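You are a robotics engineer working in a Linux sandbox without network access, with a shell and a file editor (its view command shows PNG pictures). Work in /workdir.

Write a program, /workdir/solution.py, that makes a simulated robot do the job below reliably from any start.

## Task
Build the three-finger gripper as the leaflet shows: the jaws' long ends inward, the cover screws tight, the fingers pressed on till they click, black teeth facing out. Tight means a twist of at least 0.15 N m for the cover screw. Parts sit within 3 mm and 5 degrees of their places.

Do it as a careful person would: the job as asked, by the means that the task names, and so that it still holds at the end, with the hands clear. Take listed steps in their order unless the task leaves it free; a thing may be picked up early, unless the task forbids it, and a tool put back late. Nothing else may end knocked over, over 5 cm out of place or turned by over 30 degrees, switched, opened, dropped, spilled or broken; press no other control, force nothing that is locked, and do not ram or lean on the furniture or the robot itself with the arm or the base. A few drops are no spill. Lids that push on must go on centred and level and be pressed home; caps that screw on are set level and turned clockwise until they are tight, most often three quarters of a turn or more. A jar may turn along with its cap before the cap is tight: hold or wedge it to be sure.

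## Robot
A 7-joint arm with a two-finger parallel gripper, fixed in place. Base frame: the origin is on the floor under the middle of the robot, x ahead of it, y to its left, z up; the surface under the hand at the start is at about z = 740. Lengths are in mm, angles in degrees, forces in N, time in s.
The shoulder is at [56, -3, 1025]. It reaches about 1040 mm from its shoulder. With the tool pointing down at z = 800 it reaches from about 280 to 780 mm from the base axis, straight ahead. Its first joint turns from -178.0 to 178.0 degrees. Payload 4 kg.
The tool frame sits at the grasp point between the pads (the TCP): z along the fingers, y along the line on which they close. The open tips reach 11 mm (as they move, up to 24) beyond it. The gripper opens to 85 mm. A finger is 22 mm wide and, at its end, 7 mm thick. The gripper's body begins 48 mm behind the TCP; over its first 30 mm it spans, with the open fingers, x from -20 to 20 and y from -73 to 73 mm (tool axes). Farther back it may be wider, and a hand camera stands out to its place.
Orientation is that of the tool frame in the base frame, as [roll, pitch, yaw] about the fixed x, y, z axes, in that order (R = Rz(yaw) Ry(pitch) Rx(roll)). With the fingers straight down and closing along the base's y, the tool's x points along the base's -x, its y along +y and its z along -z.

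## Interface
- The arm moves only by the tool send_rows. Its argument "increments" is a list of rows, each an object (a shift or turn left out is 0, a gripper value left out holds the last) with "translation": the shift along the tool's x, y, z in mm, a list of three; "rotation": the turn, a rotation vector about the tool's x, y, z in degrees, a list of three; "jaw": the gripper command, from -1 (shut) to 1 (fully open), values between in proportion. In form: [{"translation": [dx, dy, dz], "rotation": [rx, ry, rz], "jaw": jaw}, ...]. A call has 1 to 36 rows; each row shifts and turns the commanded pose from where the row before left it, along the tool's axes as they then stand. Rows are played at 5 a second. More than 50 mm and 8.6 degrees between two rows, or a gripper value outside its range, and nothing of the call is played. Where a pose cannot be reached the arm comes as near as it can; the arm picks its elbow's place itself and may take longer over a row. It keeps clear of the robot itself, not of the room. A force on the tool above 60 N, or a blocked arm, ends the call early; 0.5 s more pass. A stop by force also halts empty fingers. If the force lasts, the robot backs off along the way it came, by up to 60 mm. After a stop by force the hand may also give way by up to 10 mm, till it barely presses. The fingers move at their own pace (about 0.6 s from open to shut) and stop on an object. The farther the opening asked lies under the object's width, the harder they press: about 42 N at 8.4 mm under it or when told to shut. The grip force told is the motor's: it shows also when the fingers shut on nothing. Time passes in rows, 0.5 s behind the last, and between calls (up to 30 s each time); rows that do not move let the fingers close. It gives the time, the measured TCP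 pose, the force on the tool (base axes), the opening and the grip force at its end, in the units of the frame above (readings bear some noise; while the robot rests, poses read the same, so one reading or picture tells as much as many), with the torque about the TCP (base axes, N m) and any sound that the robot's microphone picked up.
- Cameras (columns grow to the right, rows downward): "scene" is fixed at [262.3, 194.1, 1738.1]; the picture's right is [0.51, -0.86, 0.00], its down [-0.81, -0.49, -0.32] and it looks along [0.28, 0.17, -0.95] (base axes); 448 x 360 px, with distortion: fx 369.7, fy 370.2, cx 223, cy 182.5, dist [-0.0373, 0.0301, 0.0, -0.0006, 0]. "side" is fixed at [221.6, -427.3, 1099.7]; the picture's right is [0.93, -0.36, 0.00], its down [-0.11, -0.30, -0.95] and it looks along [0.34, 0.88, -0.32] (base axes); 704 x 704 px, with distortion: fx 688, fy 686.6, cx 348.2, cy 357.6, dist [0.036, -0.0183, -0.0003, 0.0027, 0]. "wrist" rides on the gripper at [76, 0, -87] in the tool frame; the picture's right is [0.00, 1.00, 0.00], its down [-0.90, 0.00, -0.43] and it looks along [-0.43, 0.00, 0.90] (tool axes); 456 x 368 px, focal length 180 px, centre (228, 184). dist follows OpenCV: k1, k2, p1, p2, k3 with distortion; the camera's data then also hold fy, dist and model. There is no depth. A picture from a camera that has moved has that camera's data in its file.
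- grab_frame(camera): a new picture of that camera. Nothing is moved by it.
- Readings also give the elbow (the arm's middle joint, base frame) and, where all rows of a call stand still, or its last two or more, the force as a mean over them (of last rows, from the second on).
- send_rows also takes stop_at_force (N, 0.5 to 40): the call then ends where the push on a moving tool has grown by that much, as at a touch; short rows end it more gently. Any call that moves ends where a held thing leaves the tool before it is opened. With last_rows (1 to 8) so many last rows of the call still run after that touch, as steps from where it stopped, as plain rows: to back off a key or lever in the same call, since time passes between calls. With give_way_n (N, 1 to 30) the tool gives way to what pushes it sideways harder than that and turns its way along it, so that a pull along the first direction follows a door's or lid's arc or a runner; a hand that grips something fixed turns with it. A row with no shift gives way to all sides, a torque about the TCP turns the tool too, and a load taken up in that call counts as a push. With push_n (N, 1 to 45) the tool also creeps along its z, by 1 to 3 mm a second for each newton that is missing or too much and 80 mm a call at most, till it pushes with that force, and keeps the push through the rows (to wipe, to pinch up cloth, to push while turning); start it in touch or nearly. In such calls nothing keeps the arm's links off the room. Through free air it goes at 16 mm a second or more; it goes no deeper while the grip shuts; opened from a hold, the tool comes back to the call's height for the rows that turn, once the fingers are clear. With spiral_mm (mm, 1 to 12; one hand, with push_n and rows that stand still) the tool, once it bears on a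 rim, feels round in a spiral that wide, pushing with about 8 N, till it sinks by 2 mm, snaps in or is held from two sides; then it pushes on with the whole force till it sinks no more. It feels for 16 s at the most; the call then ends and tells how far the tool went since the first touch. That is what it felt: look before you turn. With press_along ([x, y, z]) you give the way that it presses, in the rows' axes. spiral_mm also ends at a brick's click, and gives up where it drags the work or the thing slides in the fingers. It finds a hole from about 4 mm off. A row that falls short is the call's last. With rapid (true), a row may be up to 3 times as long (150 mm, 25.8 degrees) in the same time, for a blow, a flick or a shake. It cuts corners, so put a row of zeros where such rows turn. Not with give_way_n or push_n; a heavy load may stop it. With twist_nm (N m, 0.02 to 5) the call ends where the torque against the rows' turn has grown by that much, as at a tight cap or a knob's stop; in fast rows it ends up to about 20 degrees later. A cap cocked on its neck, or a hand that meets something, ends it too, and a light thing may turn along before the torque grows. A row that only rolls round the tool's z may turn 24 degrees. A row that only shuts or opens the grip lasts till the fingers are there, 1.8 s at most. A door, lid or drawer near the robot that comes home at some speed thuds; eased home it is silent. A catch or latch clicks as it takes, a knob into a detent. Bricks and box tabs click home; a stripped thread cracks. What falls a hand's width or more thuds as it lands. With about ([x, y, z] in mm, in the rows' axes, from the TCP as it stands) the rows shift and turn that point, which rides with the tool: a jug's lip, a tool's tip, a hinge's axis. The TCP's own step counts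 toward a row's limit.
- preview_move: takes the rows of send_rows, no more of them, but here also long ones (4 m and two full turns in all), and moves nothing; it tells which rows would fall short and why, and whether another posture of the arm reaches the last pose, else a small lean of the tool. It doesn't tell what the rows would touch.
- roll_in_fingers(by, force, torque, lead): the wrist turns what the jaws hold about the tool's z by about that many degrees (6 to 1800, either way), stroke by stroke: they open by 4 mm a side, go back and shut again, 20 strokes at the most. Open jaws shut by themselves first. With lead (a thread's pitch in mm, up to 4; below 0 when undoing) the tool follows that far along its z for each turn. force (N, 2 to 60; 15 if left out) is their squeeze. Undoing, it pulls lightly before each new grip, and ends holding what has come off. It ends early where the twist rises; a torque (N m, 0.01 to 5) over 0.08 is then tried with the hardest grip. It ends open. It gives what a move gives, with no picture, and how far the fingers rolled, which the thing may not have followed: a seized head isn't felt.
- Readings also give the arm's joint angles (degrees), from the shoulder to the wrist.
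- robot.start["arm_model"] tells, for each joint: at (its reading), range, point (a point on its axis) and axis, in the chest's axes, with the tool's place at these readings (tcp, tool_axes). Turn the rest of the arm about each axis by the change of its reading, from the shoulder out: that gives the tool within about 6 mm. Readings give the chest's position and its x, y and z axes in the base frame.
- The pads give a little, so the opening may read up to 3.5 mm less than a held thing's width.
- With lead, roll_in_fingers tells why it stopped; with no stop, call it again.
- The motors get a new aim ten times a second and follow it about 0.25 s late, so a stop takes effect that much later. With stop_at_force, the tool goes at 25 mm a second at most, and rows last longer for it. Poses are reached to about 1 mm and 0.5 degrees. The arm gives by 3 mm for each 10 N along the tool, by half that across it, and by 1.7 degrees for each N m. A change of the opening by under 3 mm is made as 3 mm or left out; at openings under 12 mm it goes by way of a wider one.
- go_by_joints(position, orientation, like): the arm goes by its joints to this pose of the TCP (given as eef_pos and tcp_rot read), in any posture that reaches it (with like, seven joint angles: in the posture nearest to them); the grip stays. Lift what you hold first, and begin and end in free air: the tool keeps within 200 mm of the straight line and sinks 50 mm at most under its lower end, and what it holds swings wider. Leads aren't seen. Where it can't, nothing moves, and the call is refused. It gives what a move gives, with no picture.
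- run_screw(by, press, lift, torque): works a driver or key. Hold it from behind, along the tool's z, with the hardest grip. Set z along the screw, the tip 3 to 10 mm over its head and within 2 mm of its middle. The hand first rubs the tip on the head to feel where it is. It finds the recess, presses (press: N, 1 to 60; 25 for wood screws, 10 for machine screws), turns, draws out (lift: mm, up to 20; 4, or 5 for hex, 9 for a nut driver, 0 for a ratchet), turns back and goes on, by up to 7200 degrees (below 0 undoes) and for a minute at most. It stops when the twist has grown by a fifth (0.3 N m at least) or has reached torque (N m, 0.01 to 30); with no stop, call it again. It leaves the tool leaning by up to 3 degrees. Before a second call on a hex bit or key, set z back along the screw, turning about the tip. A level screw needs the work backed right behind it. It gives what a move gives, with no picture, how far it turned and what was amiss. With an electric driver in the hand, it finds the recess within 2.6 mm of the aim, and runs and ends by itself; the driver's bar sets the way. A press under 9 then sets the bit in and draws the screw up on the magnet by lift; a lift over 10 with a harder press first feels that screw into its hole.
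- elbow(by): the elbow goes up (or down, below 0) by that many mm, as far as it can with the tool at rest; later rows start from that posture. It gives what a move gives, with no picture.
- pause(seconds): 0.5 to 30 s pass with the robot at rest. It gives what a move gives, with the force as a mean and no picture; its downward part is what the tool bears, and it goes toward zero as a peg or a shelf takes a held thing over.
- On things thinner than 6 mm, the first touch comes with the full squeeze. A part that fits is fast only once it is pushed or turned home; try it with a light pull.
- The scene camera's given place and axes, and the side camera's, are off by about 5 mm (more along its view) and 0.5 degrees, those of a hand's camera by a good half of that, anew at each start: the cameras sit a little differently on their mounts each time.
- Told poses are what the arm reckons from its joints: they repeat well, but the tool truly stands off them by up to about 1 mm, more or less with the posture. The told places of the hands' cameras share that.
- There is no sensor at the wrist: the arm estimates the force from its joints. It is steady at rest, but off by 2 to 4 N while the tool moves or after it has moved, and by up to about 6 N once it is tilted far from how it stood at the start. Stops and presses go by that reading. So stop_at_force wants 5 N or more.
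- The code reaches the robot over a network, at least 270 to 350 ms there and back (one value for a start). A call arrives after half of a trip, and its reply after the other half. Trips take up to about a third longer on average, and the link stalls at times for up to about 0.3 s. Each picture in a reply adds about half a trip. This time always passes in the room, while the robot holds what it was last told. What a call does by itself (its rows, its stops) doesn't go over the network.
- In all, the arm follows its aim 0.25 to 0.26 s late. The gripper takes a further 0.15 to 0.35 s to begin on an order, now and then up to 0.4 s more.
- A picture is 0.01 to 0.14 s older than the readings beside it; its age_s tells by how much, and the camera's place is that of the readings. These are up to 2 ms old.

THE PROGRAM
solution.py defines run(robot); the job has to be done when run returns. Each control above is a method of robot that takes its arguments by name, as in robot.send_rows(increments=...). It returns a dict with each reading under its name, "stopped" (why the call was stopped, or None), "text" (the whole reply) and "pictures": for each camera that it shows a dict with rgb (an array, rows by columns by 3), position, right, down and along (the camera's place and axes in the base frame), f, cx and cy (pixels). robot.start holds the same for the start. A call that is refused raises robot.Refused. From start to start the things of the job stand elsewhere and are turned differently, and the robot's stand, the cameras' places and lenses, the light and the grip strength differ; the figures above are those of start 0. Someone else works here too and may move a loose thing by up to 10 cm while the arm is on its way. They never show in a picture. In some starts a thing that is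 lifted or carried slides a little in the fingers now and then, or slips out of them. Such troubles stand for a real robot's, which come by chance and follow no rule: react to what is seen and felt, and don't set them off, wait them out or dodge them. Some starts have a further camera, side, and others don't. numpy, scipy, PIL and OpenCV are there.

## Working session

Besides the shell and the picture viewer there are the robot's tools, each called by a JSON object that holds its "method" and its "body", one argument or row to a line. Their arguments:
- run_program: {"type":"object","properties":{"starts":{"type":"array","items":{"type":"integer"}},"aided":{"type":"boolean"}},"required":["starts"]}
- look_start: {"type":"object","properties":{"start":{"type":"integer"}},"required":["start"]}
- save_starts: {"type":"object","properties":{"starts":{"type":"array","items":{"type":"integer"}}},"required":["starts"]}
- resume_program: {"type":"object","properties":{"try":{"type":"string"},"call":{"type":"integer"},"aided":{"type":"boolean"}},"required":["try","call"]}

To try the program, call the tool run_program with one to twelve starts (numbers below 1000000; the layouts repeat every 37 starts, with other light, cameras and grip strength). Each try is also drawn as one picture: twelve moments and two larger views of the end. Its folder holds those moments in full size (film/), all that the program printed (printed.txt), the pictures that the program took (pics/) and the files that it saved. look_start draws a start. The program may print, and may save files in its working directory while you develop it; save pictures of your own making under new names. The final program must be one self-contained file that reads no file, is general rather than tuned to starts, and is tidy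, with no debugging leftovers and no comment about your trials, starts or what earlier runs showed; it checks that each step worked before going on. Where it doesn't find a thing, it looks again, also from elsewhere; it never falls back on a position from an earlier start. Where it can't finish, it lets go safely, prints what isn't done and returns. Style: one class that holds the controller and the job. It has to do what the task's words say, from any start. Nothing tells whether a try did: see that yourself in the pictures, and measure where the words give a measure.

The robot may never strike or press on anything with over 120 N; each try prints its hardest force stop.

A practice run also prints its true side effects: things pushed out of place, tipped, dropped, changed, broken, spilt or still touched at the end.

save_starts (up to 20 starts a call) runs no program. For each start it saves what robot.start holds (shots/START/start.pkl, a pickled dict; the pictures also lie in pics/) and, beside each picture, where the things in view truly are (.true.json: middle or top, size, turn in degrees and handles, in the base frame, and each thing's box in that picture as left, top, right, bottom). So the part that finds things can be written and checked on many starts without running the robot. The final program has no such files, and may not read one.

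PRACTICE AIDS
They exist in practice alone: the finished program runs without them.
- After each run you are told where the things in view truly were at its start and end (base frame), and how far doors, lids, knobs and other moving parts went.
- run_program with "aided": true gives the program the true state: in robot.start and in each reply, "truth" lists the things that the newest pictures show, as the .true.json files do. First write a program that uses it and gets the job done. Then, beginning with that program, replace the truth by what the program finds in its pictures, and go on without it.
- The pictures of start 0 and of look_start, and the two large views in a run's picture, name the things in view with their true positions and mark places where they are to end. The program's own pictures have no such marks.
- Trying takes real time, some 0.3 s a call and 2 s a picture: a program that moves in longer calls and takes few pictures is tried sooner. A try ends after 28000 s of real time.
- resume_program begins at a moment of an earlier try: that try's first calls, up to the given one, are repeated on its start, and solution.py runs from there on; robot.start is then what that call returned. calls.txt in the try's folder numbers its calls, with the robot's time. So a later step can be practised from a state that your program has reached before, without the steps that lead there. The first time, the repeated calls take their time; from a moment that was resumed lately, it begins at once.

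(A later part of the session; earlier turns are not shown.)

```bash
cd /workdir/src && cat 00_head.py 10_geo.py 20_arm.py 30_parts.py
```

```text
"""Builds the three-finger gripper from the parts on the bench."""
from functools import lru_cache
from types import SimpleNamespace as Record

import cv2
import numpy as np
from scipy import ndimage
from scipy.spatial.transform import Rotation
# ---------------------------------------------------------------- poses

def turn(vector):
    """Rotation matrix of a rotation vector in degrees."""
    return cv2.Rodrigues(np.radians(np.asarray(vector, float)))[0]


def turn_vector(matrix):
    return Rotation.from_matrix(matrix[:3, :3]).as_rotvec(degrees=True)


def pose(position=(0, 0, 0), rotation=(0, 0, 0)):
    """4 x 4 pose from a position and a rotation vector or matrix."""
    result = np.eye(4)
    result[:3, :3] = turn(rotation) if np.ndim(rotation) == 1 else rotation
    result[:3, 3] = position
    return result


def spin(degrees):
    return pose(rotation=(0, 0, degrees))


def inverse(frame):
    return pose(-frame[:3, :3].T @ frame[:3, 3], frame[:3, :3].T)


def apply(frame, points):
    return np.asarray(points, float) @ frame[:3, :3].T + frame[:3, 3]


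def shifted(frame, shift):
    return pose(frame[:3, 3] + shift, frame[:3, :3])


def raised(frame, height):
    return shifted(frame, (0, 0, height))


def unit(vectors):
    vectors = np.asarray(vectors, float)
    return vectors / np.maximum(np.linalg.norm(vectors, axis=-1, keepdims=True), 1e-9)


def heading(vector):
    return float(np.degrees(np.arctan2(vector[1], vector[0])))


def wrap(degrees, period=360.0):
    return (degrees + period / 2) % period - period / 2


# ---------------------------------------------------------------- solids

def drum(radius, bottom, top, top_radius=None, at=np.eye(4)):
    """A cylinder or a cone's frustum round the z axis of a frame."""
    top_radius = radius if top_radius is None else top_radius
    angle = np.radians(np.arange(0, 360, 15))
    corners = [(size * np.cos(a), size * np.sin(a), z) for size, z in ((radius, bottom), (top_radius, top)) for a in angle]
    return Record(round=True, frame=at, back=inverse(at), radii=(radius, top_radius), ends=(bottom, top),
                  corners=apply(at, corners))


def prism(outline, bottom, top, at=np.eye(4)):
    """The convex hull of an outline in x and y, drawn out along z."""
    outline = cv2.convexHull(np.asarray(outline, np.float32))[:, 0].astype(float)
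    normals = unit(np.roll(outline, -1, 0) - outline)[:, ::-1] * (1, -1)
    return Record(round=False, frame=at, back=inverse(at), outline=outline, normals=normals,
                  offsets=(normals * outline).sum(1), ends=(bottom, top),
                  corners=apply(at, [(x, y, z) for x, y in outline for z in (bottom, top)]))


def block(x, y, z, at=np.eye(4)):
    return prism([(x[0], y[0]), (x[1], y[0]), (x[1], y[1]), (x[0], y[1])], *z, at=at)


def piece_distance(piece, points):
    local = apply(piece.back, points)
    bottom, top = piece.ends
    height = local[..., 2]
    if piece.round:
        slope = (piece.radii[1] - piece.radii[0]) / (top - bottom)
        radius = piece.radii[0] + slope * (np.clip(height, bottom, top) - bottom)
        side = (np.hypot(local[..., 0], local[..., 1]) - radius) / np.hypot(1, slope)
    else:
        side = (local[..., :2] @ piece.normals.T - piece.offsets).max(-1)
    return np.maximum(side, np.maximum(bottom - height, height - top))


def distance(shape, points):
    """Signed distance (a lower bound outside) from a shape, in its own frame."""
    result = np.min([piece_distance(piece, points) for piece in shape.solids], 0)
    for piece in shape.cuts:
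        result = np.maximum(result, -piece_distance(piece, points))
    return result


def line_points(start, end, spacing):
    start, end = np.asarray(start, float), np.asarray(end, float)
    count = max(1, round(np.linalg.norm(end - start) / spacing))
    share = (np.arange(count)[:, None] + 0.5) / count
    return start + share * (end - start), np.tile(unit(end - start), (count, 1))


def piece_edges(piece, spacing, inset=0):
    """Points on the edges of a piece whose ends are drawn in by an inset, and the edges' directions there."""
    runs, ends = [], (piece.ends[0] + inset, piece.ends[1] - inset)
    if piece.round:
        for radius, height in zip(piece.radii, ends):
            count = max(12, round(2 * np.pi * radius / spacing))
            angle = 2 * np.pi * (np.arange(count) + 0.5) / count
            cos, sin, zero = np.cos(angle), np.sin(angle), np.zeros(count)
            runs.append((np.c_[radius * cos, radius * sin, zero + height], np.c_[-sin, cos, zero]))
    else:
        for corner, following in zip(piece.outline, np.roll(piece.outline, -1, 0)):
            runs += [line_points([*corner, height], [*following, height], spacing) for height in ends]
            runs += [line_points([*corner, ends[0]], [*corner, ends[1]], spacing)] * (not inset)
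    points, directions = (np.vstack(column) for column in zip(*runs))
    return apply(piece.frame, points), directions @ piece.frame[:3, :3].T


def filled_share(shape, points, directions):
    """How much of a small circle round each edge point lies in the material."""
    first = unit(np.cross(directions, (0.31, 0.53, 0.79)))
    second = np.cross(directions, first)
    angle = np.linspace(0, 2 * np.pi, 36, endpoint=False)[:, None, None]
    return (distance(shape, points + 0.2 * (np.cos(angle) * first + np.sin(angle) * second)) < 0).mean(0)


def make_shape(solids, cuts=(), spacing=2.0):
    """Solids less cuts, with points along the creases that are left. A cut's open end stands out by 1 mm."""
    shape = Record(solids=list(solids), cuts=list(cuts), spacing=spacing)
    runs = [piece_edges(piece, spacing) for piece in [*solids, *cuts]] + [piece_edges(cut, spacing, 1) for cut in cuts]
    points, directions = (np.vstack(column) for column in zip(*runs))
    share = filled_share(shape, points, directions)
    crease = (share > 0.05) & (share < 0.95) & (np.abs(share - 0.5) > 0.07)
    shape.points, shape.directions = points[crease], directions[crease]
    shape.corners = np.vstack([piece.corners for piece in solids])
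    shape.low, shape.high = shape.corners.min(0), shape.corners.max(0)
    shape.centre = (shape.low + shape.high) / 2
    shape.radius = np.linalg.norm(shape.corners - shape.centre, axis=1).max()
    filling = np.random.default_rng(0).uniform(shape.low, shape.high, (8000, 3))
    filling = filling[distance(shape, filling) < 0]
    shape.filling, shape.mass = filling[:80], filling.mean(0)
    return shape


def contour(shape, eye):
    """The shape's creases and its round sides' outlines as seen from an eye in its frame."""
    runs = []
    for piece in (piece for piece in shape.solids if piece.round):
        x, y, z = apply(piece.back, eye)
        (low, high), (bottom, top) = piece.radii, piece.ends
        level = (low + (high - low) * (z - bottom) / (top - bottom)) / max(np.hypot(x, y), 1e-6)
        if abs(level) < 0.95:
            for angle in np.arctan2(y, x) + np.arccos(level) * np.array([1, -1]):
                way = np.array([np.cos(angle), np.sin(angle)])
                runs.append(line_points(apply(piece.frame, [*(low * way), bottom]),
                                        apply(piece.frame, [*(high * way), top]), shape.spacing))
    if not runs:
        return shape.points, shape.directions
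    points, directions = (np.vstack(column) for column in zip(*runs))
    outside = np.abs(distance(shape, points)) < 0.1
    return np.vstack([shape.points, points[outside]]), np.vstack([shape.directions, directions[outside]])


def first_hit(starts, ends, shape, frame, margin):
    """How far along each straight way a shape, grown by a margin, is met; infinite where it is not."""
    starts, ends = np.broadcast_arrays(apply(inverse(frame), starts), apply(inverse(frame), ends))
    rays = unit(ends - starts)
    along = ((shape.centre - starts) * rays).sum(1)
    miss = np.linalg.norm(starts + along[:, None] * rays - shape.centre, axis=1)
    reach = shape.radius + max(margin, 0) + 1
    run = np.maximum(along - reach, 0.8)
    limit = np.minimum(along + reach, np.linalg.norm(ends - starts, axis=1))
    result = np.full(len(starts), np.inf)
    live = np.flatnonzero((miss < reach) & (run < limit))
    while len(live):
        gap = distance(shape, starts[live] + run[live, None] * rays[live]) - margin
        result[live[gap < 0]] = run[live[gap < 0]]
        run[live] += np.maximum(gap, 1.2)
        live = live[(gap >= 0) & (run[live] < limit[live])]
    return result
# ---------------------------------------------------------------- the arm

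SHOULDER = np.array([60.0, 0.0, 1024.7])
UPPER_ARM, FOREARM, HAND = 420.8, 314.3, 309.6
JOINT_LOW = np.array([-165, -115, -165, 16, -165, -108, -160])
JOINT_HIGH = np.array([165, 115, 165, 138, 165, 108, 160])
TOOL_DOWN = np.diag([1.0, -1.0, -1.0])
WIDEST = 85.0
OVERVIEW = (530, 1050, 0, 18)


def tool_pose(position, side, lean=0.0, roll=0.0):
    """The tool pointing down, its camera toward the heading side; a lean swings the camera up."""
    return pose(position, turn((0, 0, side)) @ turn((0, -lean, 0)) @ turn((roll, 0, 0)) @ TOOL_DOWN)


def polar(tool):
    """A tool pose as azimuth, radius, height, twist against the azimuth, lean and roll."""
    side, pitch, roll = Rotation.from_matrix(tool[:3, :3] @ TOOL_DOWN).as_euler('ZYX', degrees=True)
    azimuth = heading(tool[:3, 3])
    return np.array([azimuth, np.hypot(*tool[:2, 3]), tool[2, 3], wrap(side - azimuth), -pitch, roll])


def from_polar(azimuth, radius, height, twist, lean=0.0, roll=0.0):
    return tool_pose(apply(spin(azimuth), (radius, 0, height)), azimuth + twist, lean, roll)


def path(start, end, stride, swing=8.0):
    """Poses from start to end that go round the base and never wind the last joint past its stop."""
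    first, last = polar(start), polar(end)
    change = last - first
    length = np.linalg.norm([np.radians(change[0]) * max(first[1], last[1]), change[1], change[2]])
    angle = abs(change[0] + change[3]) + abs(change[4]) + abs(change[5])
    count = int(max(1, np.ceil(length / stride - 1e-6), np.ceil(angle / swing)))
    return [from_polar(*(first + change * step / count)) for step in range(1, count + 1)]


def rows_through(start, poses):
    steps = [inverse(before) @ after for before, after in zip([start, *poses], poses)]
    return [{'translation': step[:3, 3].tolist(), 'rotation': turn_vector(step).tolist()} for step in steps]


def joints_for(tool):
    """Joint angles with the elbow on top, or None beyond reach."""
    reach = tool[:3, 3] - HAND * tool[:3, 2] - SHOULDER
    span = np.linalg.norm(reach)
    if not UPPER_ARM - FOREARM < span < UPPER_ARM + FOREARM:
        return None
    elbow = np.degrees(np.arccos((span ** 2 - UPPER_ARM ** 2 - FOREARM ** 2) / (2 * UPPER_ARM * FOREARM)))
    shoulder = np.degrees(np.arccos(reach[2] / span)
                          - np.arccos((span ** 2 + UPPER_ARM ** 2 - FOREARM ** 2) / (2 * span * UPPER_ARM)))
    wrist = (turn((0, 0, heading(reach))) @ turn((0, shoulder + elbow, 0))).T @ tool[:3, :3] * (-1, -1, 1)
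    first = wrap(heading(wrist[:, 2]), 180)
    wrist = turn((0, 0, -first)) @ wrist
    bend = np.degrees(np.arctan2(wrist[0, 2], wrist[2, 2]))
    return np.array([heading(reach), shoulder, 0, elbow, -first, bend, -heading(wrist[1, 1::-1])])


def strain(tool):
    """How awkward a pose is for the arm; infinite where it is beyond the joints."""
    joints = joints_for(tool)
    if joints is None or (joints < JOINT_LOW).any() or (joints > JOINT_HIGH).any() or abs(polar(tool)[3]) > 160:
        return np.inf
    return (max(0, 45 - joints[3]) / 15) ** 2 + (max(0, 25 - joints[5]) / 20) ** 2 + (joints[6] / 110) ** 4


def tip_length(opening):
    """How far the finger tips stand out beyond the tool's origin."""
    return np.sqrt(57.15 ** 2 - (opening / 2 - 6.5) ** 2) - 33.3


ACROSS_X = pose(rotation=(0, 90, 0)) @ spin(90)
ACROSS_Y = pose(rotation=(90, 0, 0))


@lru_cache(maxsize=None)
def fingers_shape(narrow, wide):
    """The room that the fingers and the palm take up between two openings, in the tool's frame."""
    inner, outer, short, long = narrow / 2, wide / 2, tip_length(wide), tip_length(narrow)
    pad = [(inner, long), (outer + 7, long), (outer + 7, short - 38), (inner, short - 38)]
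    back = [(inner, long - 6), (outer + 11, long - 6), (outer + 14, long - 12), (outer + 14, short - 42),
            (inner, short - 42)]
    links = [(inner, long - 38), (outer + 14, long - 38), (outer + 32, long - 46), (outer + 32, short - 56),
             (68, -58 - 0.28 * narrow), (68, -92), (8, -92), (8, -77)]
    solids = [block((-20, 20), (-42, 42), (-92, -48))]
    for hand in (1, -1):
        solids += [prism(np.multiply(outline, (hand, 1)), -half, half, ACROSS_X)
                   for outline, half in ((pad, 11), (back, 8), (links, 15))]
    return make_shape(solids, spacing=4)


WRIST = make_shape([drum(40, -150, -70), drum(49, -330, -150), block((-57, 0), (-19, 19), (-120, -73)),
                    block((0, 97), (-27, 27), (-118, -73)), block((0, 90), (-50, 50), (-175, -125))], spacing=9)
# ---------------------------------------------------------------- the parts

TABLE = 740.0
HOUSING_TOP = 72.0
SCREW_HOME, SCREW_TRAVEL = 64.0, 7.0
UPRIGHT = (0, 0, -1)
X_AXIS, Y_AXIS, Z_AXIS = np.eye(3)
THIRDS = [spin(angle) for angle in (0, 120, 240)]
HOLES = [third @ spin(60) @ pose((44, 0, 0)) for third in THIRDS]
POSTS = [third @ pose((42, 0, 0)) for third in THIRDS]


def rest_pose(shape, down):
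    """How a shape lies on a level top at height zero with one of its own directions pointing down."""
    axis = np.cross(unit(down), UPRIGHT)
    angle = np.degrees(np.arccos(np.dot(unit(down), UPRIGHT)))
    frame = pose(rotation=(unit(axis) if axis.any() else X_AXIS) * angle)
    return shifted(frame, -np.array([*apply(frame, shape.centre)[:2], apply(frame, shape.corners)[:, 2].min()]))


def pinch(point, axis, width, depths, cost=0.0):
    """A way to hold a part: the pads close on a point along an axis, their tips a depth beyond that point."""
    return Record(point=np.array(point, float), axis=axis, width=width, depths=depths, cost=cost)


def make_kind(name, shape, colours, count=1, period=360, falls=(), pinches=(), seats=(), entry=0.0, drop=0.0, slack=1.5):
    """period: the turn after which it looks the same, 0 if round; falls: how it may lie when not upright;
    seats: its places on the housing; entry: how far above a seat it first meets something;
    drop: how far above a seat the fingers have to let it go; slack: how far above that it may come to a stop."""
    return Record(name=name, shape=shape, colours=colours, count=count, period=period, pinches=pinches, seats=seats,
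                  rests=[rest_pose(shape, down) for down in (UPRIGHT, *falls)], entry=entry, drop=drop, slack=slack)


HOUSING = make_kind('housing', make_shape(
    [block((-78.2, 78.2), (-78.2, 78.2), (0, 9.5)), drum(59.8, 9.5, HOUSING_TOP),
     *(drum(5.5, 9.5, 15, at=spin(angle) @ pose((65, 65, 0))) for angle in range(0, 360, 90))],
    [drum(28.3, 49.5, 73), drum(25.2, 32, 50.5), *(block((10, 56), (-9.7, 9.7), (58, 73), third) for third in THIRDS),
     *(drum(3.9, 58, 73, at=hole) for hole in HOLES)], 2.5), ('teal', 'steel', 'black'))
FITTINGS = make_kind('air fittings', make_shape(
    [drum(6.5, 58, 74, at=spin(angle) @ pose((0, 0, height), (0, 90, 0))) for angle, height in ((156, 25), (204, 45))],
    spacing=3), ('steel',))
RACK = make_kind('rack', make_shape(
    [block((-14, 14), (-113, 60), (0, 36)), block((-14, 14), (-128, 75), (0, 4)),
     drum(3.5, 36, 90, at=pose((0, -98, 0))), drum(7, 90, 100, at=pose((0, -98, 0))),
     block((-37, 37), (-106, -90), (100, 114))], spacing=3), ('steel', 'gold', 'black'))
RACK_SLOTS = [pose((0, offset, 22)) for offset in (36, 0, -36)]

PISTON = make_kind(
    'piston', make_shape([drum(24.5, 0, 12), drum(6.9, 12, 65)]), ('steel', 'black'), period=0, falls=[(0.957, 0, 0.29)],
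    pinches=[pinch((0, 0, 55), None, 14, (12, 6, 2)), pinch((0, 0, 6), None, 50, (4, 1), 8)], seats=[pose((0, 0, 32))], entry=40)
RING = make_kind(
    'gland ring', make_shape([drum(26.8, 0, 8)], [drum(8, -1, 9)]), ('gold', 'steel', 'orange'), period=0,
    pinches=[pinch((0, 0, 4), None, 55, (2.6, 1.8, 1.1)), pinch((0, 0, 4), Z_AXIS, 8, (-8, -16), 8)], seats=[pose((0, 0, 50))], entry=47, drop=22)
CONE = make_kind(
    'cone', make_shape([drum(18.8, 0, 7), drum(18.8, 7, 14, 15)], [drum(7.5, -1, 15)], 1.5), ('black', 'steel', 'teal'), period=0,
    falls=[(1, 0, 0), (0, 0, 1)],
    pinches=[pinch((0, 0, 3.5), None, 38, (2.1, 1.3, 0.5)), pinch((0, 0, 7), Z_AXIS, 14, (0, -8), 8)], seats=[pose((0, 0, 58))], entry=39, drop=14)
JAW = make_kind(
    'jaw', make_shape([prism([(-21.5, 0), (12.8, 0), (12.8, 14), (-26, 14), (-26, 11), (-21.5, 3)], -8.9, 8.9, ACROSS_Y),
                       block((-7.7, 7.7), (-5.7, 5.7), (14, 34))], spacing=1.5), ('steel', 'black'), count=3,
    falls=[(0, 1, 0), (0, -1, 0), (1, 0, 0), (-0.74, 0, 0.67)],
    pinches=[pinch((0, 0, 26), Y_AXIS, 12, (8, 5, 2, -1)), pinch((0, 0, 26), X_AXIS, 16, (8, 5, 2, -1), 0.7),
             pinch((-4, 0, 7), Y_AXIS, 18, (8, 4, 1), 2), pinch((-18, 0, 8), Y_AXIS, 18, (6, 3), 8),
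             pinch((0, 0, 17), Z_AXIS, 34, (6, 3, 0), 6), pinch((-6.6, 0, 11), X_AXIS, 39, (6, 3, 0), 6)],
    seats=[shifted(post, (0, 0, 58)) for post in POSTS], entry=14)
COVER = make_kind(
    'cover', make_shape([drum(59.8, 0, 6), drum(14.7, 6, 20)],
                        [drum(7.4, -1, 21), *(block((31, 53.5), (-7.3, 7.3), (-1, 7), third) for third in THIRDS),
                         *(drum(4.7, -1, 7, at=hole) for hole in HOLES)]), ('blue',), period=120,
    pinches=[pinch((0, 0, 14), None, 30, (6, 4, 2, 0))], seats=[pose((0, 0, HOUSING_TOP))], entry=25)
SCREW = make_kind(
    'screw', make_shape([drum(3.9, 0, 14), drum(6.3, 14, 22)], [drum(3.6, 18, 23)], 1.2), ('black', 'steel', 'teal'), count=3, period=0,
    falls=[(0.985, 0, -0.17), (0, 0, 1)],
    pinches=[pinch((0, 0, 18), None, 13, (4, 2, 0.5, -1)), pinch((0, 0, 6), None, 8, (4, 2, 0.5), 6),
             pinch((0, 0, 11), Z_AXIS, 22, (3, 1), 8)],
    seats=[raised(hole, SCREW_HOME + SCREW_TRAVEL) for hole in HOLES], entry=7, slack=4.5)
FINGER = make_kind(
    'finger', make_shape([block((-14, 14), (-11, 11), (0, 18.8)), block((-14, -6), (-8.8, 8.8), (30, 56)),
                          prism([(-14, 18.8), (2, 18.8), (-6, 30), (-14, 30)], -8.8, 8.8, ACROSS_Y),
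                          block((-6, -4.1), (-8, 8), (30.5, 54.3))], [block((-8.8, 8.8), (-7.2, 7.2), (-1, 14))], 1.5),
    ('orange', 'black', 'gold'), count=3, falls=[(0, -1, 0.055), (0, 1, 0.055), (-1, 0, 0), (0.89, 0, 0.455)],
    pinches=[pinch((-2, 0, 10), Y_AXIS, 22, (5, 2, -1)), pinch((0, 0, 9), X_AXIS, 28, (7, 4, 1, -2), 0.3),
             pinch((-9, 0, 28), Z_AXIS, 56, (7, 4, 1, -2), 1.5), pinch((-9, 0, 43), X_AXIS, 10, (7, 4, 1, -2), 8)],
    seats=[shifted(post, (0, 0, 78)) for post in POSTS], entry=14, slack=5)
ORDER = [PISTON, RING, CONE, JAW, COVER, SCREW, FINGER]
```

```bash
cd /workdir/src && cat 60_planning.py
```

```text
# ---------------------------------------------------------------- planning

AMPLE = 5.0


def nearest(shape, points):
    """The least distance of points from a shape, as far as it is under the ample clearance."""
    near = points[((points > shape.low - AMPLE) & (points < shape.high + AMPLE)).all(-1)]
    return min(AMPLE, distance(shape, near).min()) if len(near) else AMPLE


def clearance(shape, frame, body, lifts=(0,)):
    """The least distance between a body and a shape that is raised by each of the lifts."""
    middle = apply(inverse(frame), middle_of(body))
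    if np.linalg.norm(middle - np.clip(middle, shape.low, shape.high)) > body.shape.radius + max(lifts) + AMPLE:
        return AMPLE
    up = np.multiply.outer(lifts, Z_AXIS)[:, None]
    return min(nearest(body.shape, apply(inverse(body.frame), apply(frame, shape.points) + up)),
               nearest(shape, apply(inverse(frame), apply(body.frame, body.shape.points) - up)))


def room(tool, width, opening, bodies, bench, lifts):
    """The hand's least clearance with its fingers open, but their tips as long as at a width."""
    least = AMPLE
    longer = tool @ pose((0, 0, tip_length(width) - tip_length(opening)))
    for shape, frame in ((fingers_shape(opening, opening), longer), (WRIST, tool)):
        points = apply(raised(frame, min(lifts)), np.vstack([shape.corners, shape.points[::3]]))
        least = min(least, points[:, 2].min() - TABLE, (points[:, 2] - clutter_height(bench, points)).min() / CLUTTER_SLOPE)
        for body in bodies:
            least = min(least, clearance(shape, frame, body, lifts)) if least > 0 else least
    return least


def best_opening(tool, width, bodies, bench):
    """The opening that leaves the most room on the way down to a pose, and a price for the lack of room."""
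    best = (np.inf, None)
    for gap in (6, 4, 2.5):
        opening = round(width + 2 * gap)
        if best[0] > (max(0, AMPLE - gap) / 2) ** 2 and room(tool, width, opening, bodies, bench, (0,)) > 0.8:
            least = room(tool, width, opening, bodies, bench, (2, 15, 35, 60))
            price = ((AMPLE - least) / 2) ** 2 if least > 0.5 else np.inf
            best = min(best, (price, opening), key=lambda option: option[0])
    return best


def look_alikes(kind, frame):
    """The poses in which a part looks as it does in this one."""
    return [frame @ spin(angle) for angle in range(0, 360, kind.period or 15)]


def hand_axes(kind, hold):
    """The tool's axes in a part's frame, for all the sides from which a pinch can be made."""
    all_round = [apply(spin(angle), Y_AXIS) for angle in range(0, kind.period or 1, 15)]
    for closing in (all_round if hold.axis is None else [hold.axis, -hold.axis]):
        for angle in range(0, 360, 10):
            approach = turn(closing * angle) @ (X_AXIS if closing[2] else Z_AXIS)
            yield np.array([np.cross(closing, approach), closing, approach]).T


def postures(goals, hand, easy_lean, present=None):
    """Those poses of a part at which the arm can hold it with this hand, priced and sorted."""
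    options = []
    for price, frame in goals:
        tool = frame @ hand
        lean = np.degrees(np.arccos(np.clip(-tool[2, 2], -1, 1)))
        roll = np.degrees(np.arcsin(min(abs(tool[2, 1]), 1)))
        if roll < 1.3 * easy_lean and lean < 2.25 * easy_lean:
            price += max(strain(tool), strain(raised(tool, 80))) + (lean / easy_lean) ** 2 + min((roll / 8.6) ** 2, roll / 5)
            if present is not None:
                price += np.linalg.norm((polar(tool) - polar(present)) / (60, 500, np.inf, 200, 100, np.inf))
            options.append((price, frame))
    return sorted((option for option in options if option[0] < 16), key=lambda option: option[0])


def pad_contact(shape, hand, width):
    """The smaller of the two areas in which the pads meet a part; none if the hand meets it elsewhere."""
    part = Record(shape=shape, frame=np.eye(4))
    if clearance(fingers_shape(width + 2, width + 2), hand, part) < 0.3:
        return 0
    grid = np.stack(np.meshgrid(np.arange(-10, 11.0), (1 - width / 2, width / 2 - 1),
                                tip_length(width) - np.arange(0.5, 30)), -1)
    return (distance(shape, apply(hand, grid)) < 0).sum((1, 2)).min()


def best_end(options, hand, hold, shape, bodies, bench, limit):
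    """The cheapest of some postures once the room for the hand is reckoned in."""
    best = Record(price=limit, frame=None)
    for price, frame in options:
        if price >= best.price:
            break
        extra, opening = best_opening(frame @ hand, hold.width, [*bodies, Record(shape=shape, frame=frame)], bench)
        if price + extra < best.price:
            best = Record(price=price + extra, frame=frame, opening=opening)
    return best


def plan_move(thing, goals, easy_lean, bodies, bench, present):
    """The cheapest way to take a thing and put it at one of the priced goals, or None."""
    kind, ways, best = thing.kind, [], None
    for hold in kind.pinches:
        for axes in hand_axes(kind, hold):
            pivot = pose(hold.point, axes)
            middle = pivot @ pose((0, 0, -tip_length(hold.width)))
            starts = [(0.3 * abs(roll), frame @ pivot @ pose(rotation=(roll, 0, 0)) @ inverse(pivot))
                      for frame in look_alikes(kind, thing.frame) for roll in ((0,) if hold.axis is None else (0, 9, -9))]
            picks = postures(starts, middle, 32, present)
            places = picks and postures(goals, middle, easy_lean)
            for rank, depth in enumerate(hold.depths if places else ()):
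                for slide in (0, 4, -4, 8, -8):
                    ways.append((hold.cost + 0.2 * rank + 0.1 * abs(slide) + picks[0][0] + places[0][0],
                                 hold, middle @ pose((slide, 0, depth)), picks, places))
    for bound, hold, hand, picks, places in sorted(ways, key=lambda way: way[0]):
        spare = (best.price if best else 32) - bound
        if spare < 0.3:
            break
        area = pad_contact(kind.shape, hand, hold.width)
        spare -= 25 / area if area > 15 else np.inf
        pick = best_end(picks, hand, hold, kind.shape, bodies, bench, picks[0][0] + spare)
        if pick.frame is not None:
            spare -= pick.price - picks[0][0]
            place = best_end(places, hand, hold, kind.shape, bodies, bench, places[0][0] + spare)
            if place.frame is not None:
                price = bound + 25 / area + pick.price - picks[0][0] + place.price - places[0][0]
                best = Record(price=price, thing=thing, hold=hold, grip=inverse(hand), pick=pick.frame @ hand,
                              opening=pick.opening, goal=place.frame, release=place.opening)
    return best


def present_rests(thing, tilt=180):
    """The poses in which a thing now lies, at the origin; righted until it leans by this tilt at most."""
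    down = -thing.frame[2, :3]
    angle = min(tilt, np.degrees(np.arccos(np.clip(-down[2], -1, 1))))
    rest = rest_pose(thing.shape, turn(unit(np.cross(UPRIGHT, down + 1e-6 * X_AXIS)) * angle) @ UPRIGHT)
    return [rest] if thing.kind.period or angle < 1 else [rest, rest @ spin(180)]


def tipping_angle(thing):
    """How far a thing may lean, the way it does now, and still fall back onto its base."""
    shape, side = thing.shape, unit(1e-6 * X_AXIS[:2] - thing.frame[2, :2])
    base = shape.corners[shape.corners[:, 2] < 0.1] - shape.mass
    return np.degrees(np.arctan2((base[:, :2] @ side).max(), shape.mass[2]))


def standing_goals(thing, spot):
    """Poses at a spot, or a little over it, from which a thing comes to stand upright."""
    ways = ((0, 0, 0), (10, 0, 2), (22, 0, 5), (35, 0, 6), (48, 0, 6.5), (66, 0, 7))
    return [(price, raised(pose(spot), height) @ spin(angle) @ rest)
            for tilt, height, price in ways if tilt < tipping_angle(thing) - 4.5
            for rest in present_rests(thing, tilt) for angle in range(0, 360, 15)]


def lying_goals(thing, spot):
    """Poses at a spot across the arm's reach, where the hand can lean: on its side, or else as it lies now."""
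    return [(price + abs(angle - 90) / 10, pose(spot) @ spin(heading(spot) + side * angle - heading(rest[:3, 2])) @ rest)
            for tilt, price in ((120, 0), (180, 9)) for rest in present_rests(thing, tilt)
            for side in (1, -1) for angle in (75, 90, 105)]


def stood_up(kind, frame):
    """The pose on the bench of a part that is let go in this one and falls onto its base."""
    foot = frame @ inverse(rest_pose(kind.shape, -frame[2, :3]))
    return raised(foot, TABLE - foot[2, 3]) @ kind.rests[0]


def upright_over(thing, opening, depth, spot=(0, 0), twists=range(-90, 91, 30)):
    """The easiest upright pose with the finger tips this far under a spot on an upright thing's top."""
    tips = apply(thing.frame, (*spot, thing.shape.high[2] - depth + tip_length(opening)))
    return min((tool_pose(tips, heading(tips) + twist) for twist in twists), key=strain)


def plan_drag(thing, bodies, bench):
    """A pose with the shut finger tips on top of a part, and the way to draw it into the open."""
    def space(way):
        points = middle_of(thing) + np.outer((5, 12, 25), way)
        return np.min([distance(body.shape, apply(inverse(body.frame), points)) for body in bodies], 0).sum()

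    corners = apply(thing.frame, thing.shape.corners)
    top = corners[corners[:, 2] > corners[:, 2].max() - 0.5].mean(0) + tip_length(0) * Z_AXIS
    for way in sorted((apply(spin(angle), X_AXIS) for angle in range(0, 360, 30)), key=space, reverse=True)[:5]:
        for back in (7, 0, -6, -11):
            for tool in sorted((tool_pose(top - back * way, heading(way) + side) for side in range(0, 360, 90)), key=strain):
                if strain(tool) < 10 and all(room(shifted(tool, step * way), 0, 0, bodies, bench, (-1, 15, 40)) > 0.3
                                             for step in (0, 15, 30)):
                    return tool, 30 * way
    raise RuntimeError(f'there is no way to take the {thing.kind.name}')


def free_spot(near, bodies, bench):
    """A bare place on the bench within easy reach."""
    spots = np.array([apply(spin(azimuth), (radius, 0, TABLE))
                      for azimuth in range(-180, 180, 3) for radius in range(450, 651, 25)])
    space = on_map(bench, bench.border, spots) + 20
    for body in bodies:
        points = apply(body.frame, body.shape.points[::10])
        gaps = np.linalg.norm(spots[:, None, :2] - points[:, :2], axis=2) - 0.6 * (points[:, 2] - TABLE)
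        space = np.minimum(space, gaps.min(1))
    merit = np.minimum(space, 110) - 0.06 * np.linalg.norm(spots - near, axis=1)
    return spots[(merit - 0.12 * np.abs(np.hypot(*spots[:, :2].T) - 560)).argmax()]


def clear_heights(tools, points, bodies, bench):
    """For each pose, the least height of the tool at which these points of it pass over everything."""
    pieces = [apply(body.frame, piece.corners) for body in bodies for piece in body.shape.solids]
    middles = np.array([(corners.min(0) + corners.max(0))[:2] / 2 for corners in pieces]).reshape(-1, 2)
    radii = np.array([np.linalg.norm(corners[:, :2] - middle, axis=1).max() for corners, middle in zip(pieces, middles)])
    tops = np.array([corners[:, 2].max() for corners in pieces])
    heights = []
    for tool in tools:
        placed = apply(tool, points)
        over = np.linalg.norm(placed[:, None, :2] - middles, axis=2) < radii + 20
        floor = np.where(over, tops + 15, 0).max(1, initial=TABLE + 42)
        if bench:
            floor = np.maximum(floor, clutter_height(bench, placed))
        heights.append(tool[2, 3] + (floor - placed[:, 2]).max())
    return np.array(heights)


def route(start, end):
    """Poses from start to end, by way of an easy one where the straight way strains the arm."""
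    middle = (polar(start) + polar(end)) / 2
    easy = from_polar(middle[0], np.clip(middle[1], 480, 620), *middle[2:4])
    routes = [path(start, end, 25), path(start, easy, 25) + path(easy, end, 25)]
    return min(routes, key=lambda poses: max(strain(raised(step, 40)) for step in poses) + len(poses) / 10)
```

```bash
cd /workdir/src && sed -n 1,330p 70_job.py
```

```text
# ---------------------------------------------------------------- the controller and the job

# Looks at a point: the camera's distance, the hand's twist and its lean.
WIDE_LOOKS = [(270, -135, 0), (270, -45, 0), (270, 45, 0), (270, 135, 0)]
CLOSE_LOOKS = [(200, 135, 0), (200, 45, 0), (190, 0, 25), (200, -45, 0), (200, -135, 0)]


class GripperBuilder:
    """Moves the arm, keeps track of the parts and builds the gripper. A step that goes wrong raises RuntimeError."""

    def __init__(self, robot):
        self.robot = robot
        self.mount = np.eye(4)
        self.housing = self.rack = self.bench = self.held = self.lost = self.last_place = None
        self.fixed, self.perched, self.loose, self.seated, self.unsettled, self.tight = [], [], [], [], [], []
        self.squeeze, self.clicks, self.moves = WIDEST, 0, 0
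        self.note(robot.start)
        self.camera = inverse(self.tool) @ make_view(robot.start['pictures']['wrist'], self.tool, WIDEST, self.mount).told

    # ------------------------------------------------------------ moving

    def note(self, reply):
        """Takes in the readings of a reply, and gives why the call was stopped, if it was."""
        self.reply, self.opening = reply, reply['grip_width']
        self.tool = pose(reply['eef_pos'], Rotation.from_euler('xyz', reply['tcp_rot'], degrees=True).as_matrix())
        self.clicks += any(sound in str(reply.get('heard')) for sound in ('snap', 'click'))
        if self.held and self.opening < self.squeeze + 2:
            self.held, self.lost, self.last_place = None, self.held.kind, self.tool[:3, 3]
            raise RuntimeError('the part slipped out of the fingers')
        return reply.get('stopped')

    def send(self, rows, **options):
        for first in range(0, len(rows), 36):
            stopped = self.note(self.robot.send_rows(increments=rows[first:first + 36], **options))
            if stopped:
                return stopped
        return None

    def move(self, goal, stride, **options):
        return self.send(rows_through(self.tool, path(self.tool, goal, stride)) + [{}], **options)

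    def set_opening(self, width):
        if abs(width - self.squeeze) > 0.5:
            self.squeeze = width
            self.send([{'jaw': float(np.clip(2 * width / WIDEST - 1, -1, 1))}, {}])

    def bodies(self):
        return [*self.fixed, *self.perched, *self.seated, *self.loose]

    def clear_heights(self, tools):
        hand = fingers_shape(round(self.opening), round(self.opening))
        points = [hand.corners, hand.points[::8], WRIST.points[::4]]
        if self.held:
            points.append(apply(self.held.grip, np.vstack([self.held.shape.corners, self.held.shape.points[::8]])))
        return clear_heights(tools, np.vstack(points), self.bodies(), self.bench)

    def above(self, tool, least=45):
        return raised(tool, max(least, self.clear_heights([tool])[0] - tool[2, 3]))

    def travel(self, goal):
        """Goes over everything in the way to a pose in free air."""
        for _ in range(3):
            poses = [self.tool, *route(self.tool, goal)]
            steps = np.arange(len(poses))
            heights = (self.clear_heights(poses) - 20 * np.maximum(np.abs(steps[:, None] - steps) - 1, 0)).max(1)
            poses = [raised(step, max(0, height - step[2, 3])) for step, height in zip(poses, heights)]
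            poses = [*path(self.tool, poses[0], 15), *poses[1:]]
            poses += path(poses[-1], goal, 20)
            stopped = self.send(rows_through(self.tool, poses) + [{}])
            if stopped and 'force' in stopped:
                raise RuntimeError('the arm met something on its way')
            if abs(wrap(self.reply['joint angles'][2], 180)) > 25:
                self.note(self.robot.elbow(by=300))
            miss = inverse(self.tool) @ goal
            if np.linalg.norm(miss[:3, 3]) < 6 and np.linalg.norm(turn_vector(miss)) < 3:
                return
        raise RuntimeError('the arm does not reach a pose')

    def lower(self, goal, force=8):
        """Goes straight down to a pose in ever shorter steps, each from the measured pose; false if it is stopped."""
        for height, stride in ((14, 8), (4, 4), (0, 1.5)):
            if self.tool[2, 3] > goal[2, 3] + height + 1 or not height:
                if self.move(raised(goal, height), stride, stop_at_force=force + stride):
                    return False
        return True

    def rise(self):
        self.move(self.above(self.tool, 25), 15)

    def touch(self, tool, opening, force=6):
        """Lowers the finger tips onto something that they should meet at a pose; gives how much higher they meet it."""
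        self.set_opening(opening)
        self.travel(self.above(tool, 20))
        self.lower(raised(tool, 3), 6)
        self.move(raised(tool, -3 - force / 3), 1, stop_at_force=force)
        return self.tool[2, 3] - tool[2, 3]

    def viewpoint(self, point, away, twist, lean=12):
        """A pose within reach from which the camera looks at a point from this far."""
        options = []
        for share in (1, 0.6, 0.3, 0):
            for more in (0, 12, 24, -12):
                tool = tool_pose((0, 0, 0), heading(point) + share * twist, lean + more)
                tool = self.above(shifted(tool, point - apply(tool @ self.camera, (0, 0, away))), 0)
                options.append((strain(tool) + 2 * (1 - share) + abs(more) / 24, tool))
        return min(options, key=lambda option: option[0])[1]

    # ------------------------------------------------------------ seeing

    def look(self):
        self.send([{}])
        return make_view(self.robot.grab_frame(camera='wrist')['pictures']['wrist'], self.tool, self.opening, self.mount)

    def look_from(self, tool):
        self.travel(tool)
        return self.look()

    def wanting(self, kind):
        return kind.count - sum(thing.kind is kind for thing in self.seated)

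    def at_hand(self, kind):
        return [thing for thing in [*self.loose, *self.perched] if thing.kind is kind]

    def observe(self, view, reach=340):
        """Brings the loose parts within some reach of the camera up to date, and gives those that it shows."""
        def wanted(point, kind):
            return (np.linalg.norm(point - view.frame[:3, 3]) < reach
                    and on_map(self.bench, self.bench.border, point) > -kind.shape.radius)

        def match(thing):
            return match_silhouette(view, thing.shape, thing.frame, evidence(thing.kind, view, known), 2)[:2]

        known = [*self.fixed, *self.seated, *self.perched]
        kinds = [kind for kind in ORDER if self.wanting(kind) > sum(thing.kind is kind for thing in self.perched)]
        for thing in self.loose:
            alike, in_view = match(thing)
            if thing.kind not in kinds or (wanted(middle_of(thing), thing.kind) and in_view > 0.7 and alike < 0.25):
                self.loose = without(self.loose, thing)
        shown = []
        for thing in find(kinds, view, known, wanted):
            rivals = [other for other in self.loose if overlap(other, thing) or (
                other.kind is thing.kind and np.isinf(other.away) and gap_between(other, thing) < thing.shape.radius + 15)]
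            if all(thing.score - other.score + 0.1 > (thing.away - other.away) / 1500 or match(other)[0] < thing.match - 0.2
                   for other in rivals):
                self.loose = without(self.loose, *rivals) + [thing]
                shown += [thing] * bool(thing.score > SURE and self.stands_free(thing))
        add_to_map(self.bench, shown)
        for thing in self.perched:
            if np.linalg.norm(middle_of(thing) - view.frame[:3, 3]) < 260:
                fit = self.refit(thing, view, (1.5, 1.5, 0.1, 0.1))
                if fit.support > 0.4 and fit.length > 30:
                    thing.frame, thing.away = fit.frame, 0
                    shown.append(thing)
        return shown

    def stands_free(self, thing):
        return all(clearance(thing.shape, thing.frame, body) > 0.5 for body in without(self.bodies(), thing))

    def forget(self, *things):
        self.loose, self.perched = without(self.loose, *things), without(self.perched, *things)

    def free_seats(self, kind):
        taken = [thing.frame for thing in self.seated if thing.kind is kind]
        return [seat for seat in (self.housing.frame @ seat for seat in kind.seats)
                if all(np.linalg.norm((frame - seat)[:2, 3]) > 15 for frame in taken)]

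    def refit(self, thing, view, spread):
        """Fits a thing's shift and its turn about the upright to a picture, with all the others in the way."""
        def place(values, _):
            return moved(thing.frame, np.array([*values[:3], 0, 0, values[3]]))

        blockers = without(self.bodies(), thing)
        if self.held:
            blockers.append(Record(shape=self.held.shape, frame=self.tool @ self.held.grip))
        fit = fit_edges(thing.shape, [view], place, spread, (3.5, 2.5, 1.5, 1.5), blockers)
        fit.frame = place(fit.values, 0)
        return fit

    def find_housing(self):
        scene = self.robot.start['pictures']['scene']
        eye, along = np.array(scene['position']), np.array(scene['along'])
        ahead = heading(eye + along * (TABLE - eye[2]) / along[2])
        first = from_polar(ahead, *OVERVIEW)
        try:
            self.note(self.robot.go_by_joints(
                position=first[:3, 3].tolist(), like=joints_for(first).tolist(),
                orientation=Rotation.from_matrix(first[:3, :3]).as_euler('xyz', degrees=True).tolist()))
        except self.robot.Refused:
            pass
        for offset in (0, 20, -20, -45, 45, 70, -70):
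            view = self.look_from(from_polar(ahead + offset, *OVERVIEW))
            found = find([HOUSING], view, [], lambda point, _: np.hypot(*point[:2]) < 900)
            if found and found[0].score > 0.58:
                return found[0]
        raise RuntimeError('the housing is not to be seen')

    def survey(self):
        """Finds the housing, learns on it how the camera sits, and then finds the rack, the parts and the bare bench."""
        housing = self.find_housing()
        self.fixed = [housing]
        top = apply(housing.frame, (0, 0, 60))
        views = [self.look_from(self.viewpoint(top, *way))
                 for way in ((190, -100, 0), (230, -35, 25), (185, 35, -10), (195, 100, 15))]
        self.mount, housing.frame, support = max((calibrate(HOUSING.shape, housing.frame @ spin(angle), views)
                                                  for angle in range(0, 360, 90)), key=lambda result: result[2])
        if support < 0.45:
            raise RuntimeError('the housing does not look as it should')
        for view in views:
            view.frame = view.told @ self.mount
        views += [self.look_from(from_polar(heading(top) + offset, *OVERVIEW)) for offset in (-50, -25, 0, 25, 50)]
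        self.housing, self.rack = housing, self.find_rack(views, housing)
        self.fixed = [housing, make_thing(FITTINGS, housing.frame), self.rack]
        self.perched = [make_thing(SCREW, self.rack.frame @ slot) for slot in RACK_SLOTS]
        self.bench = map_bench(views, self.fixed, housing)
        for view in views:
            self.observe(view, 650)

    @staticmethod
    def find_rack(views, housing):
        fits = []
        for view in views[4:]:
            for rack in find([RACK], view, [housing], lambda point, _: np.linalg.norm(point - housing.frame[:3, 3]) < 450):
                def place(values, _):
                    return moved(rack.frame, np.array([*values[:2], 0, 0, 0, values[2]]))

                fit = fit_edges(RACK.shape, views, place, (3, 3, 2), blockers=[housing])
                fits.append((fit.support, make_thing(RACK, place(fit.values, 0))))
        if not fits:
            raise RuntimeError('the rack with the screws is not to be seen')
        return max(fits, key=lambda fit: fit[0])[1]

    def examine(self, kind, point, known):
        """The likeliest pose of a part near a point, however it lies, from looks from all round."""
        self.set_opening(WIDEST)
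        views = [self.look_from(self.viewpoint(point, *way)) for way in CLOSE_LOOKS]
        clues = gather(kind, views, known, self.bench, point, 45 + kind.shape.radius)
        return max([make_thing(kind, pose(point), 0), *(fit_stray(clues, near) for near in traces(clues)[:2])],
                   key=lambda thing: thing.score)

    def accept(self, thing):
        """Keeps track of a part that was examined; it may have fallen into a seat."""
        kind = thing.kind
        self.forget(*(other for other in self.at_hand(kind) if overlap(other, thing)))
        for seat in self.free_seats(kind):
            miss = inverse(seat) @ thing.frame
            if (np.hypot(*miss[:2, 3]) < 2.5 and abs(miss[2, 3]) < kind.slack + 1 and miss[2, 2] > 0.99
                    and abs(wrap(heading(miss[:3, 0]), kind.period or 1)) < 8):
                self.seated.append(make_thing(kind, seat))
                self.unsettled += self.seated[-1:] * (kind is FINGER)
                return
        self.perched.append(thing)

    def recheck(self, thing):
        """Drops what is believed of a part, and looks at its place anew."""
        self.forget(thing, *(other for other in self.at_hand(thing.kind) if gap_between(other, thing) < 16))
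        self.lost, self.last_place = thing.kind, middle_of(thing)
        thing = self.examine(thing.kind, self.last_place, self.bodies())
        if thing.score > DIM:
            self.lost = None
            self.accept(thing)

    def search(self, kind):
        """Looks for one more part round the place where it was last, all over the bench, and on the housing and rack."""
        def is_new(thing):
            return thing.kind is kind and all(gap_between(thing, other) > 15 for other in before)

        def known():
            return without(self.bodies(), *filter(is_new, self.loose))

        def shows_it(view):
            shown = self.observe(view, 650)
            return any(map(is_new, shown)) or sum(thing.kind is kind for thing in shown) >= self.wanting(kind)

        def finds_it(point):
            examined.append(self.examine(kind, point, known()))
            return examined[-1].score > PLAIN

        def look_round(near):
            views = []
            for way in WIDE_LOOKS:
                views.append(self.look_from(self.viewpoint(near, *way)))
                if shows_it(views[-1]):
                    return True
            return any(map(finds_it, traces(gather(kind, views, known(), self.bench, near, 150))[:3]))

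        self.set_opening(WIDEST)
        self.lost, before, examined = None, self.at_hand(kind), []
        housing, rack = (apply(body.frame, (0, 0, 30)) for body in (self.housing, self.rack))
        last = housing if self.last_place is None else np.array([*self.last_place[:2], housing[2]])
        last = housing if np.linalg.norm(last - housing) < 120 else last
        sweep = (from_polar(heading(housing) + offset, *OVERVIEW) for offset in range(-60, 61, 20))
        found = (look_round(last) or any(shows_it(self.look_from(tool)) for tool in sweep)
                 or any(look_round(place) for place in (housing, rack) if place is not last)
                 or finds_it(housing + 50 * Z_AXIS))
        best = max(examined, key=lambda thing: thing.score, default=None)
        if best and best.score > (PLAIN if found else DIM):
            self.accept(best)
        elif not found:
            raise RuntimeError(f'a {kind.name} is nowhere to be seen')

    # ------------------------------------------------------------ taking and putting down

    def plan_for(self, thing):
        """Straight to a seat if that can be done; else upright onto a bare spot; else there as it lies."""
        kind, bodies = thing.kind, without(self.bodies(), thing)
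        seats = [(0, raised(frame, kind.drop)) for seat in self.free_seats(kind) for frame in look_alikes(kind, seat)]
        spot = free_spot(middle_of(thing), bodies, self.bench)
        ready = thing.level and kind is next(filter(self.wanting, ORDER))
        stages = [('seated', seats * ready, 8.5, 0), ('standing', standing_goals(thing, spot), 32, 5 + self.moves),
                  ('lying', lying_goals(thing, spot), 32, 16 + 8 * self.moves)]
        plans = []
        for end, goals, easy_lean, detour in stages:
            if goals and all(plan.price > detour + 1 for plan in plans):
                plan = plan_move(thing, goals, easy_lean, bodies, self.bench, self.tool)
                if plan:
                    plan.end, plan.price = end, plan.price + detour
                    plans.append(plan)
        return min(plans, key=lambda plan: plan.price, default=None)

    def approach(self, kind):
        """Hovers over the part of a kind that is best to take and checks it from there; gives the plan if all is well."""
        shown = []
        for tries in range(5):
            things = [thing for thing in self.at_hand(kind) if not thing.level] or self.at_hand(kind)
            if not things:
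                return None
            plans = list(filter(None, map(self.plan_for, things)))
            if not plans and not things[0].level:
                neighbours = [other for other in self.loose if gap_between(other, things[0]) < other.shape.radius + 35]
                plans = list(filter(None, map(self.plan_for, neighbours)))
```

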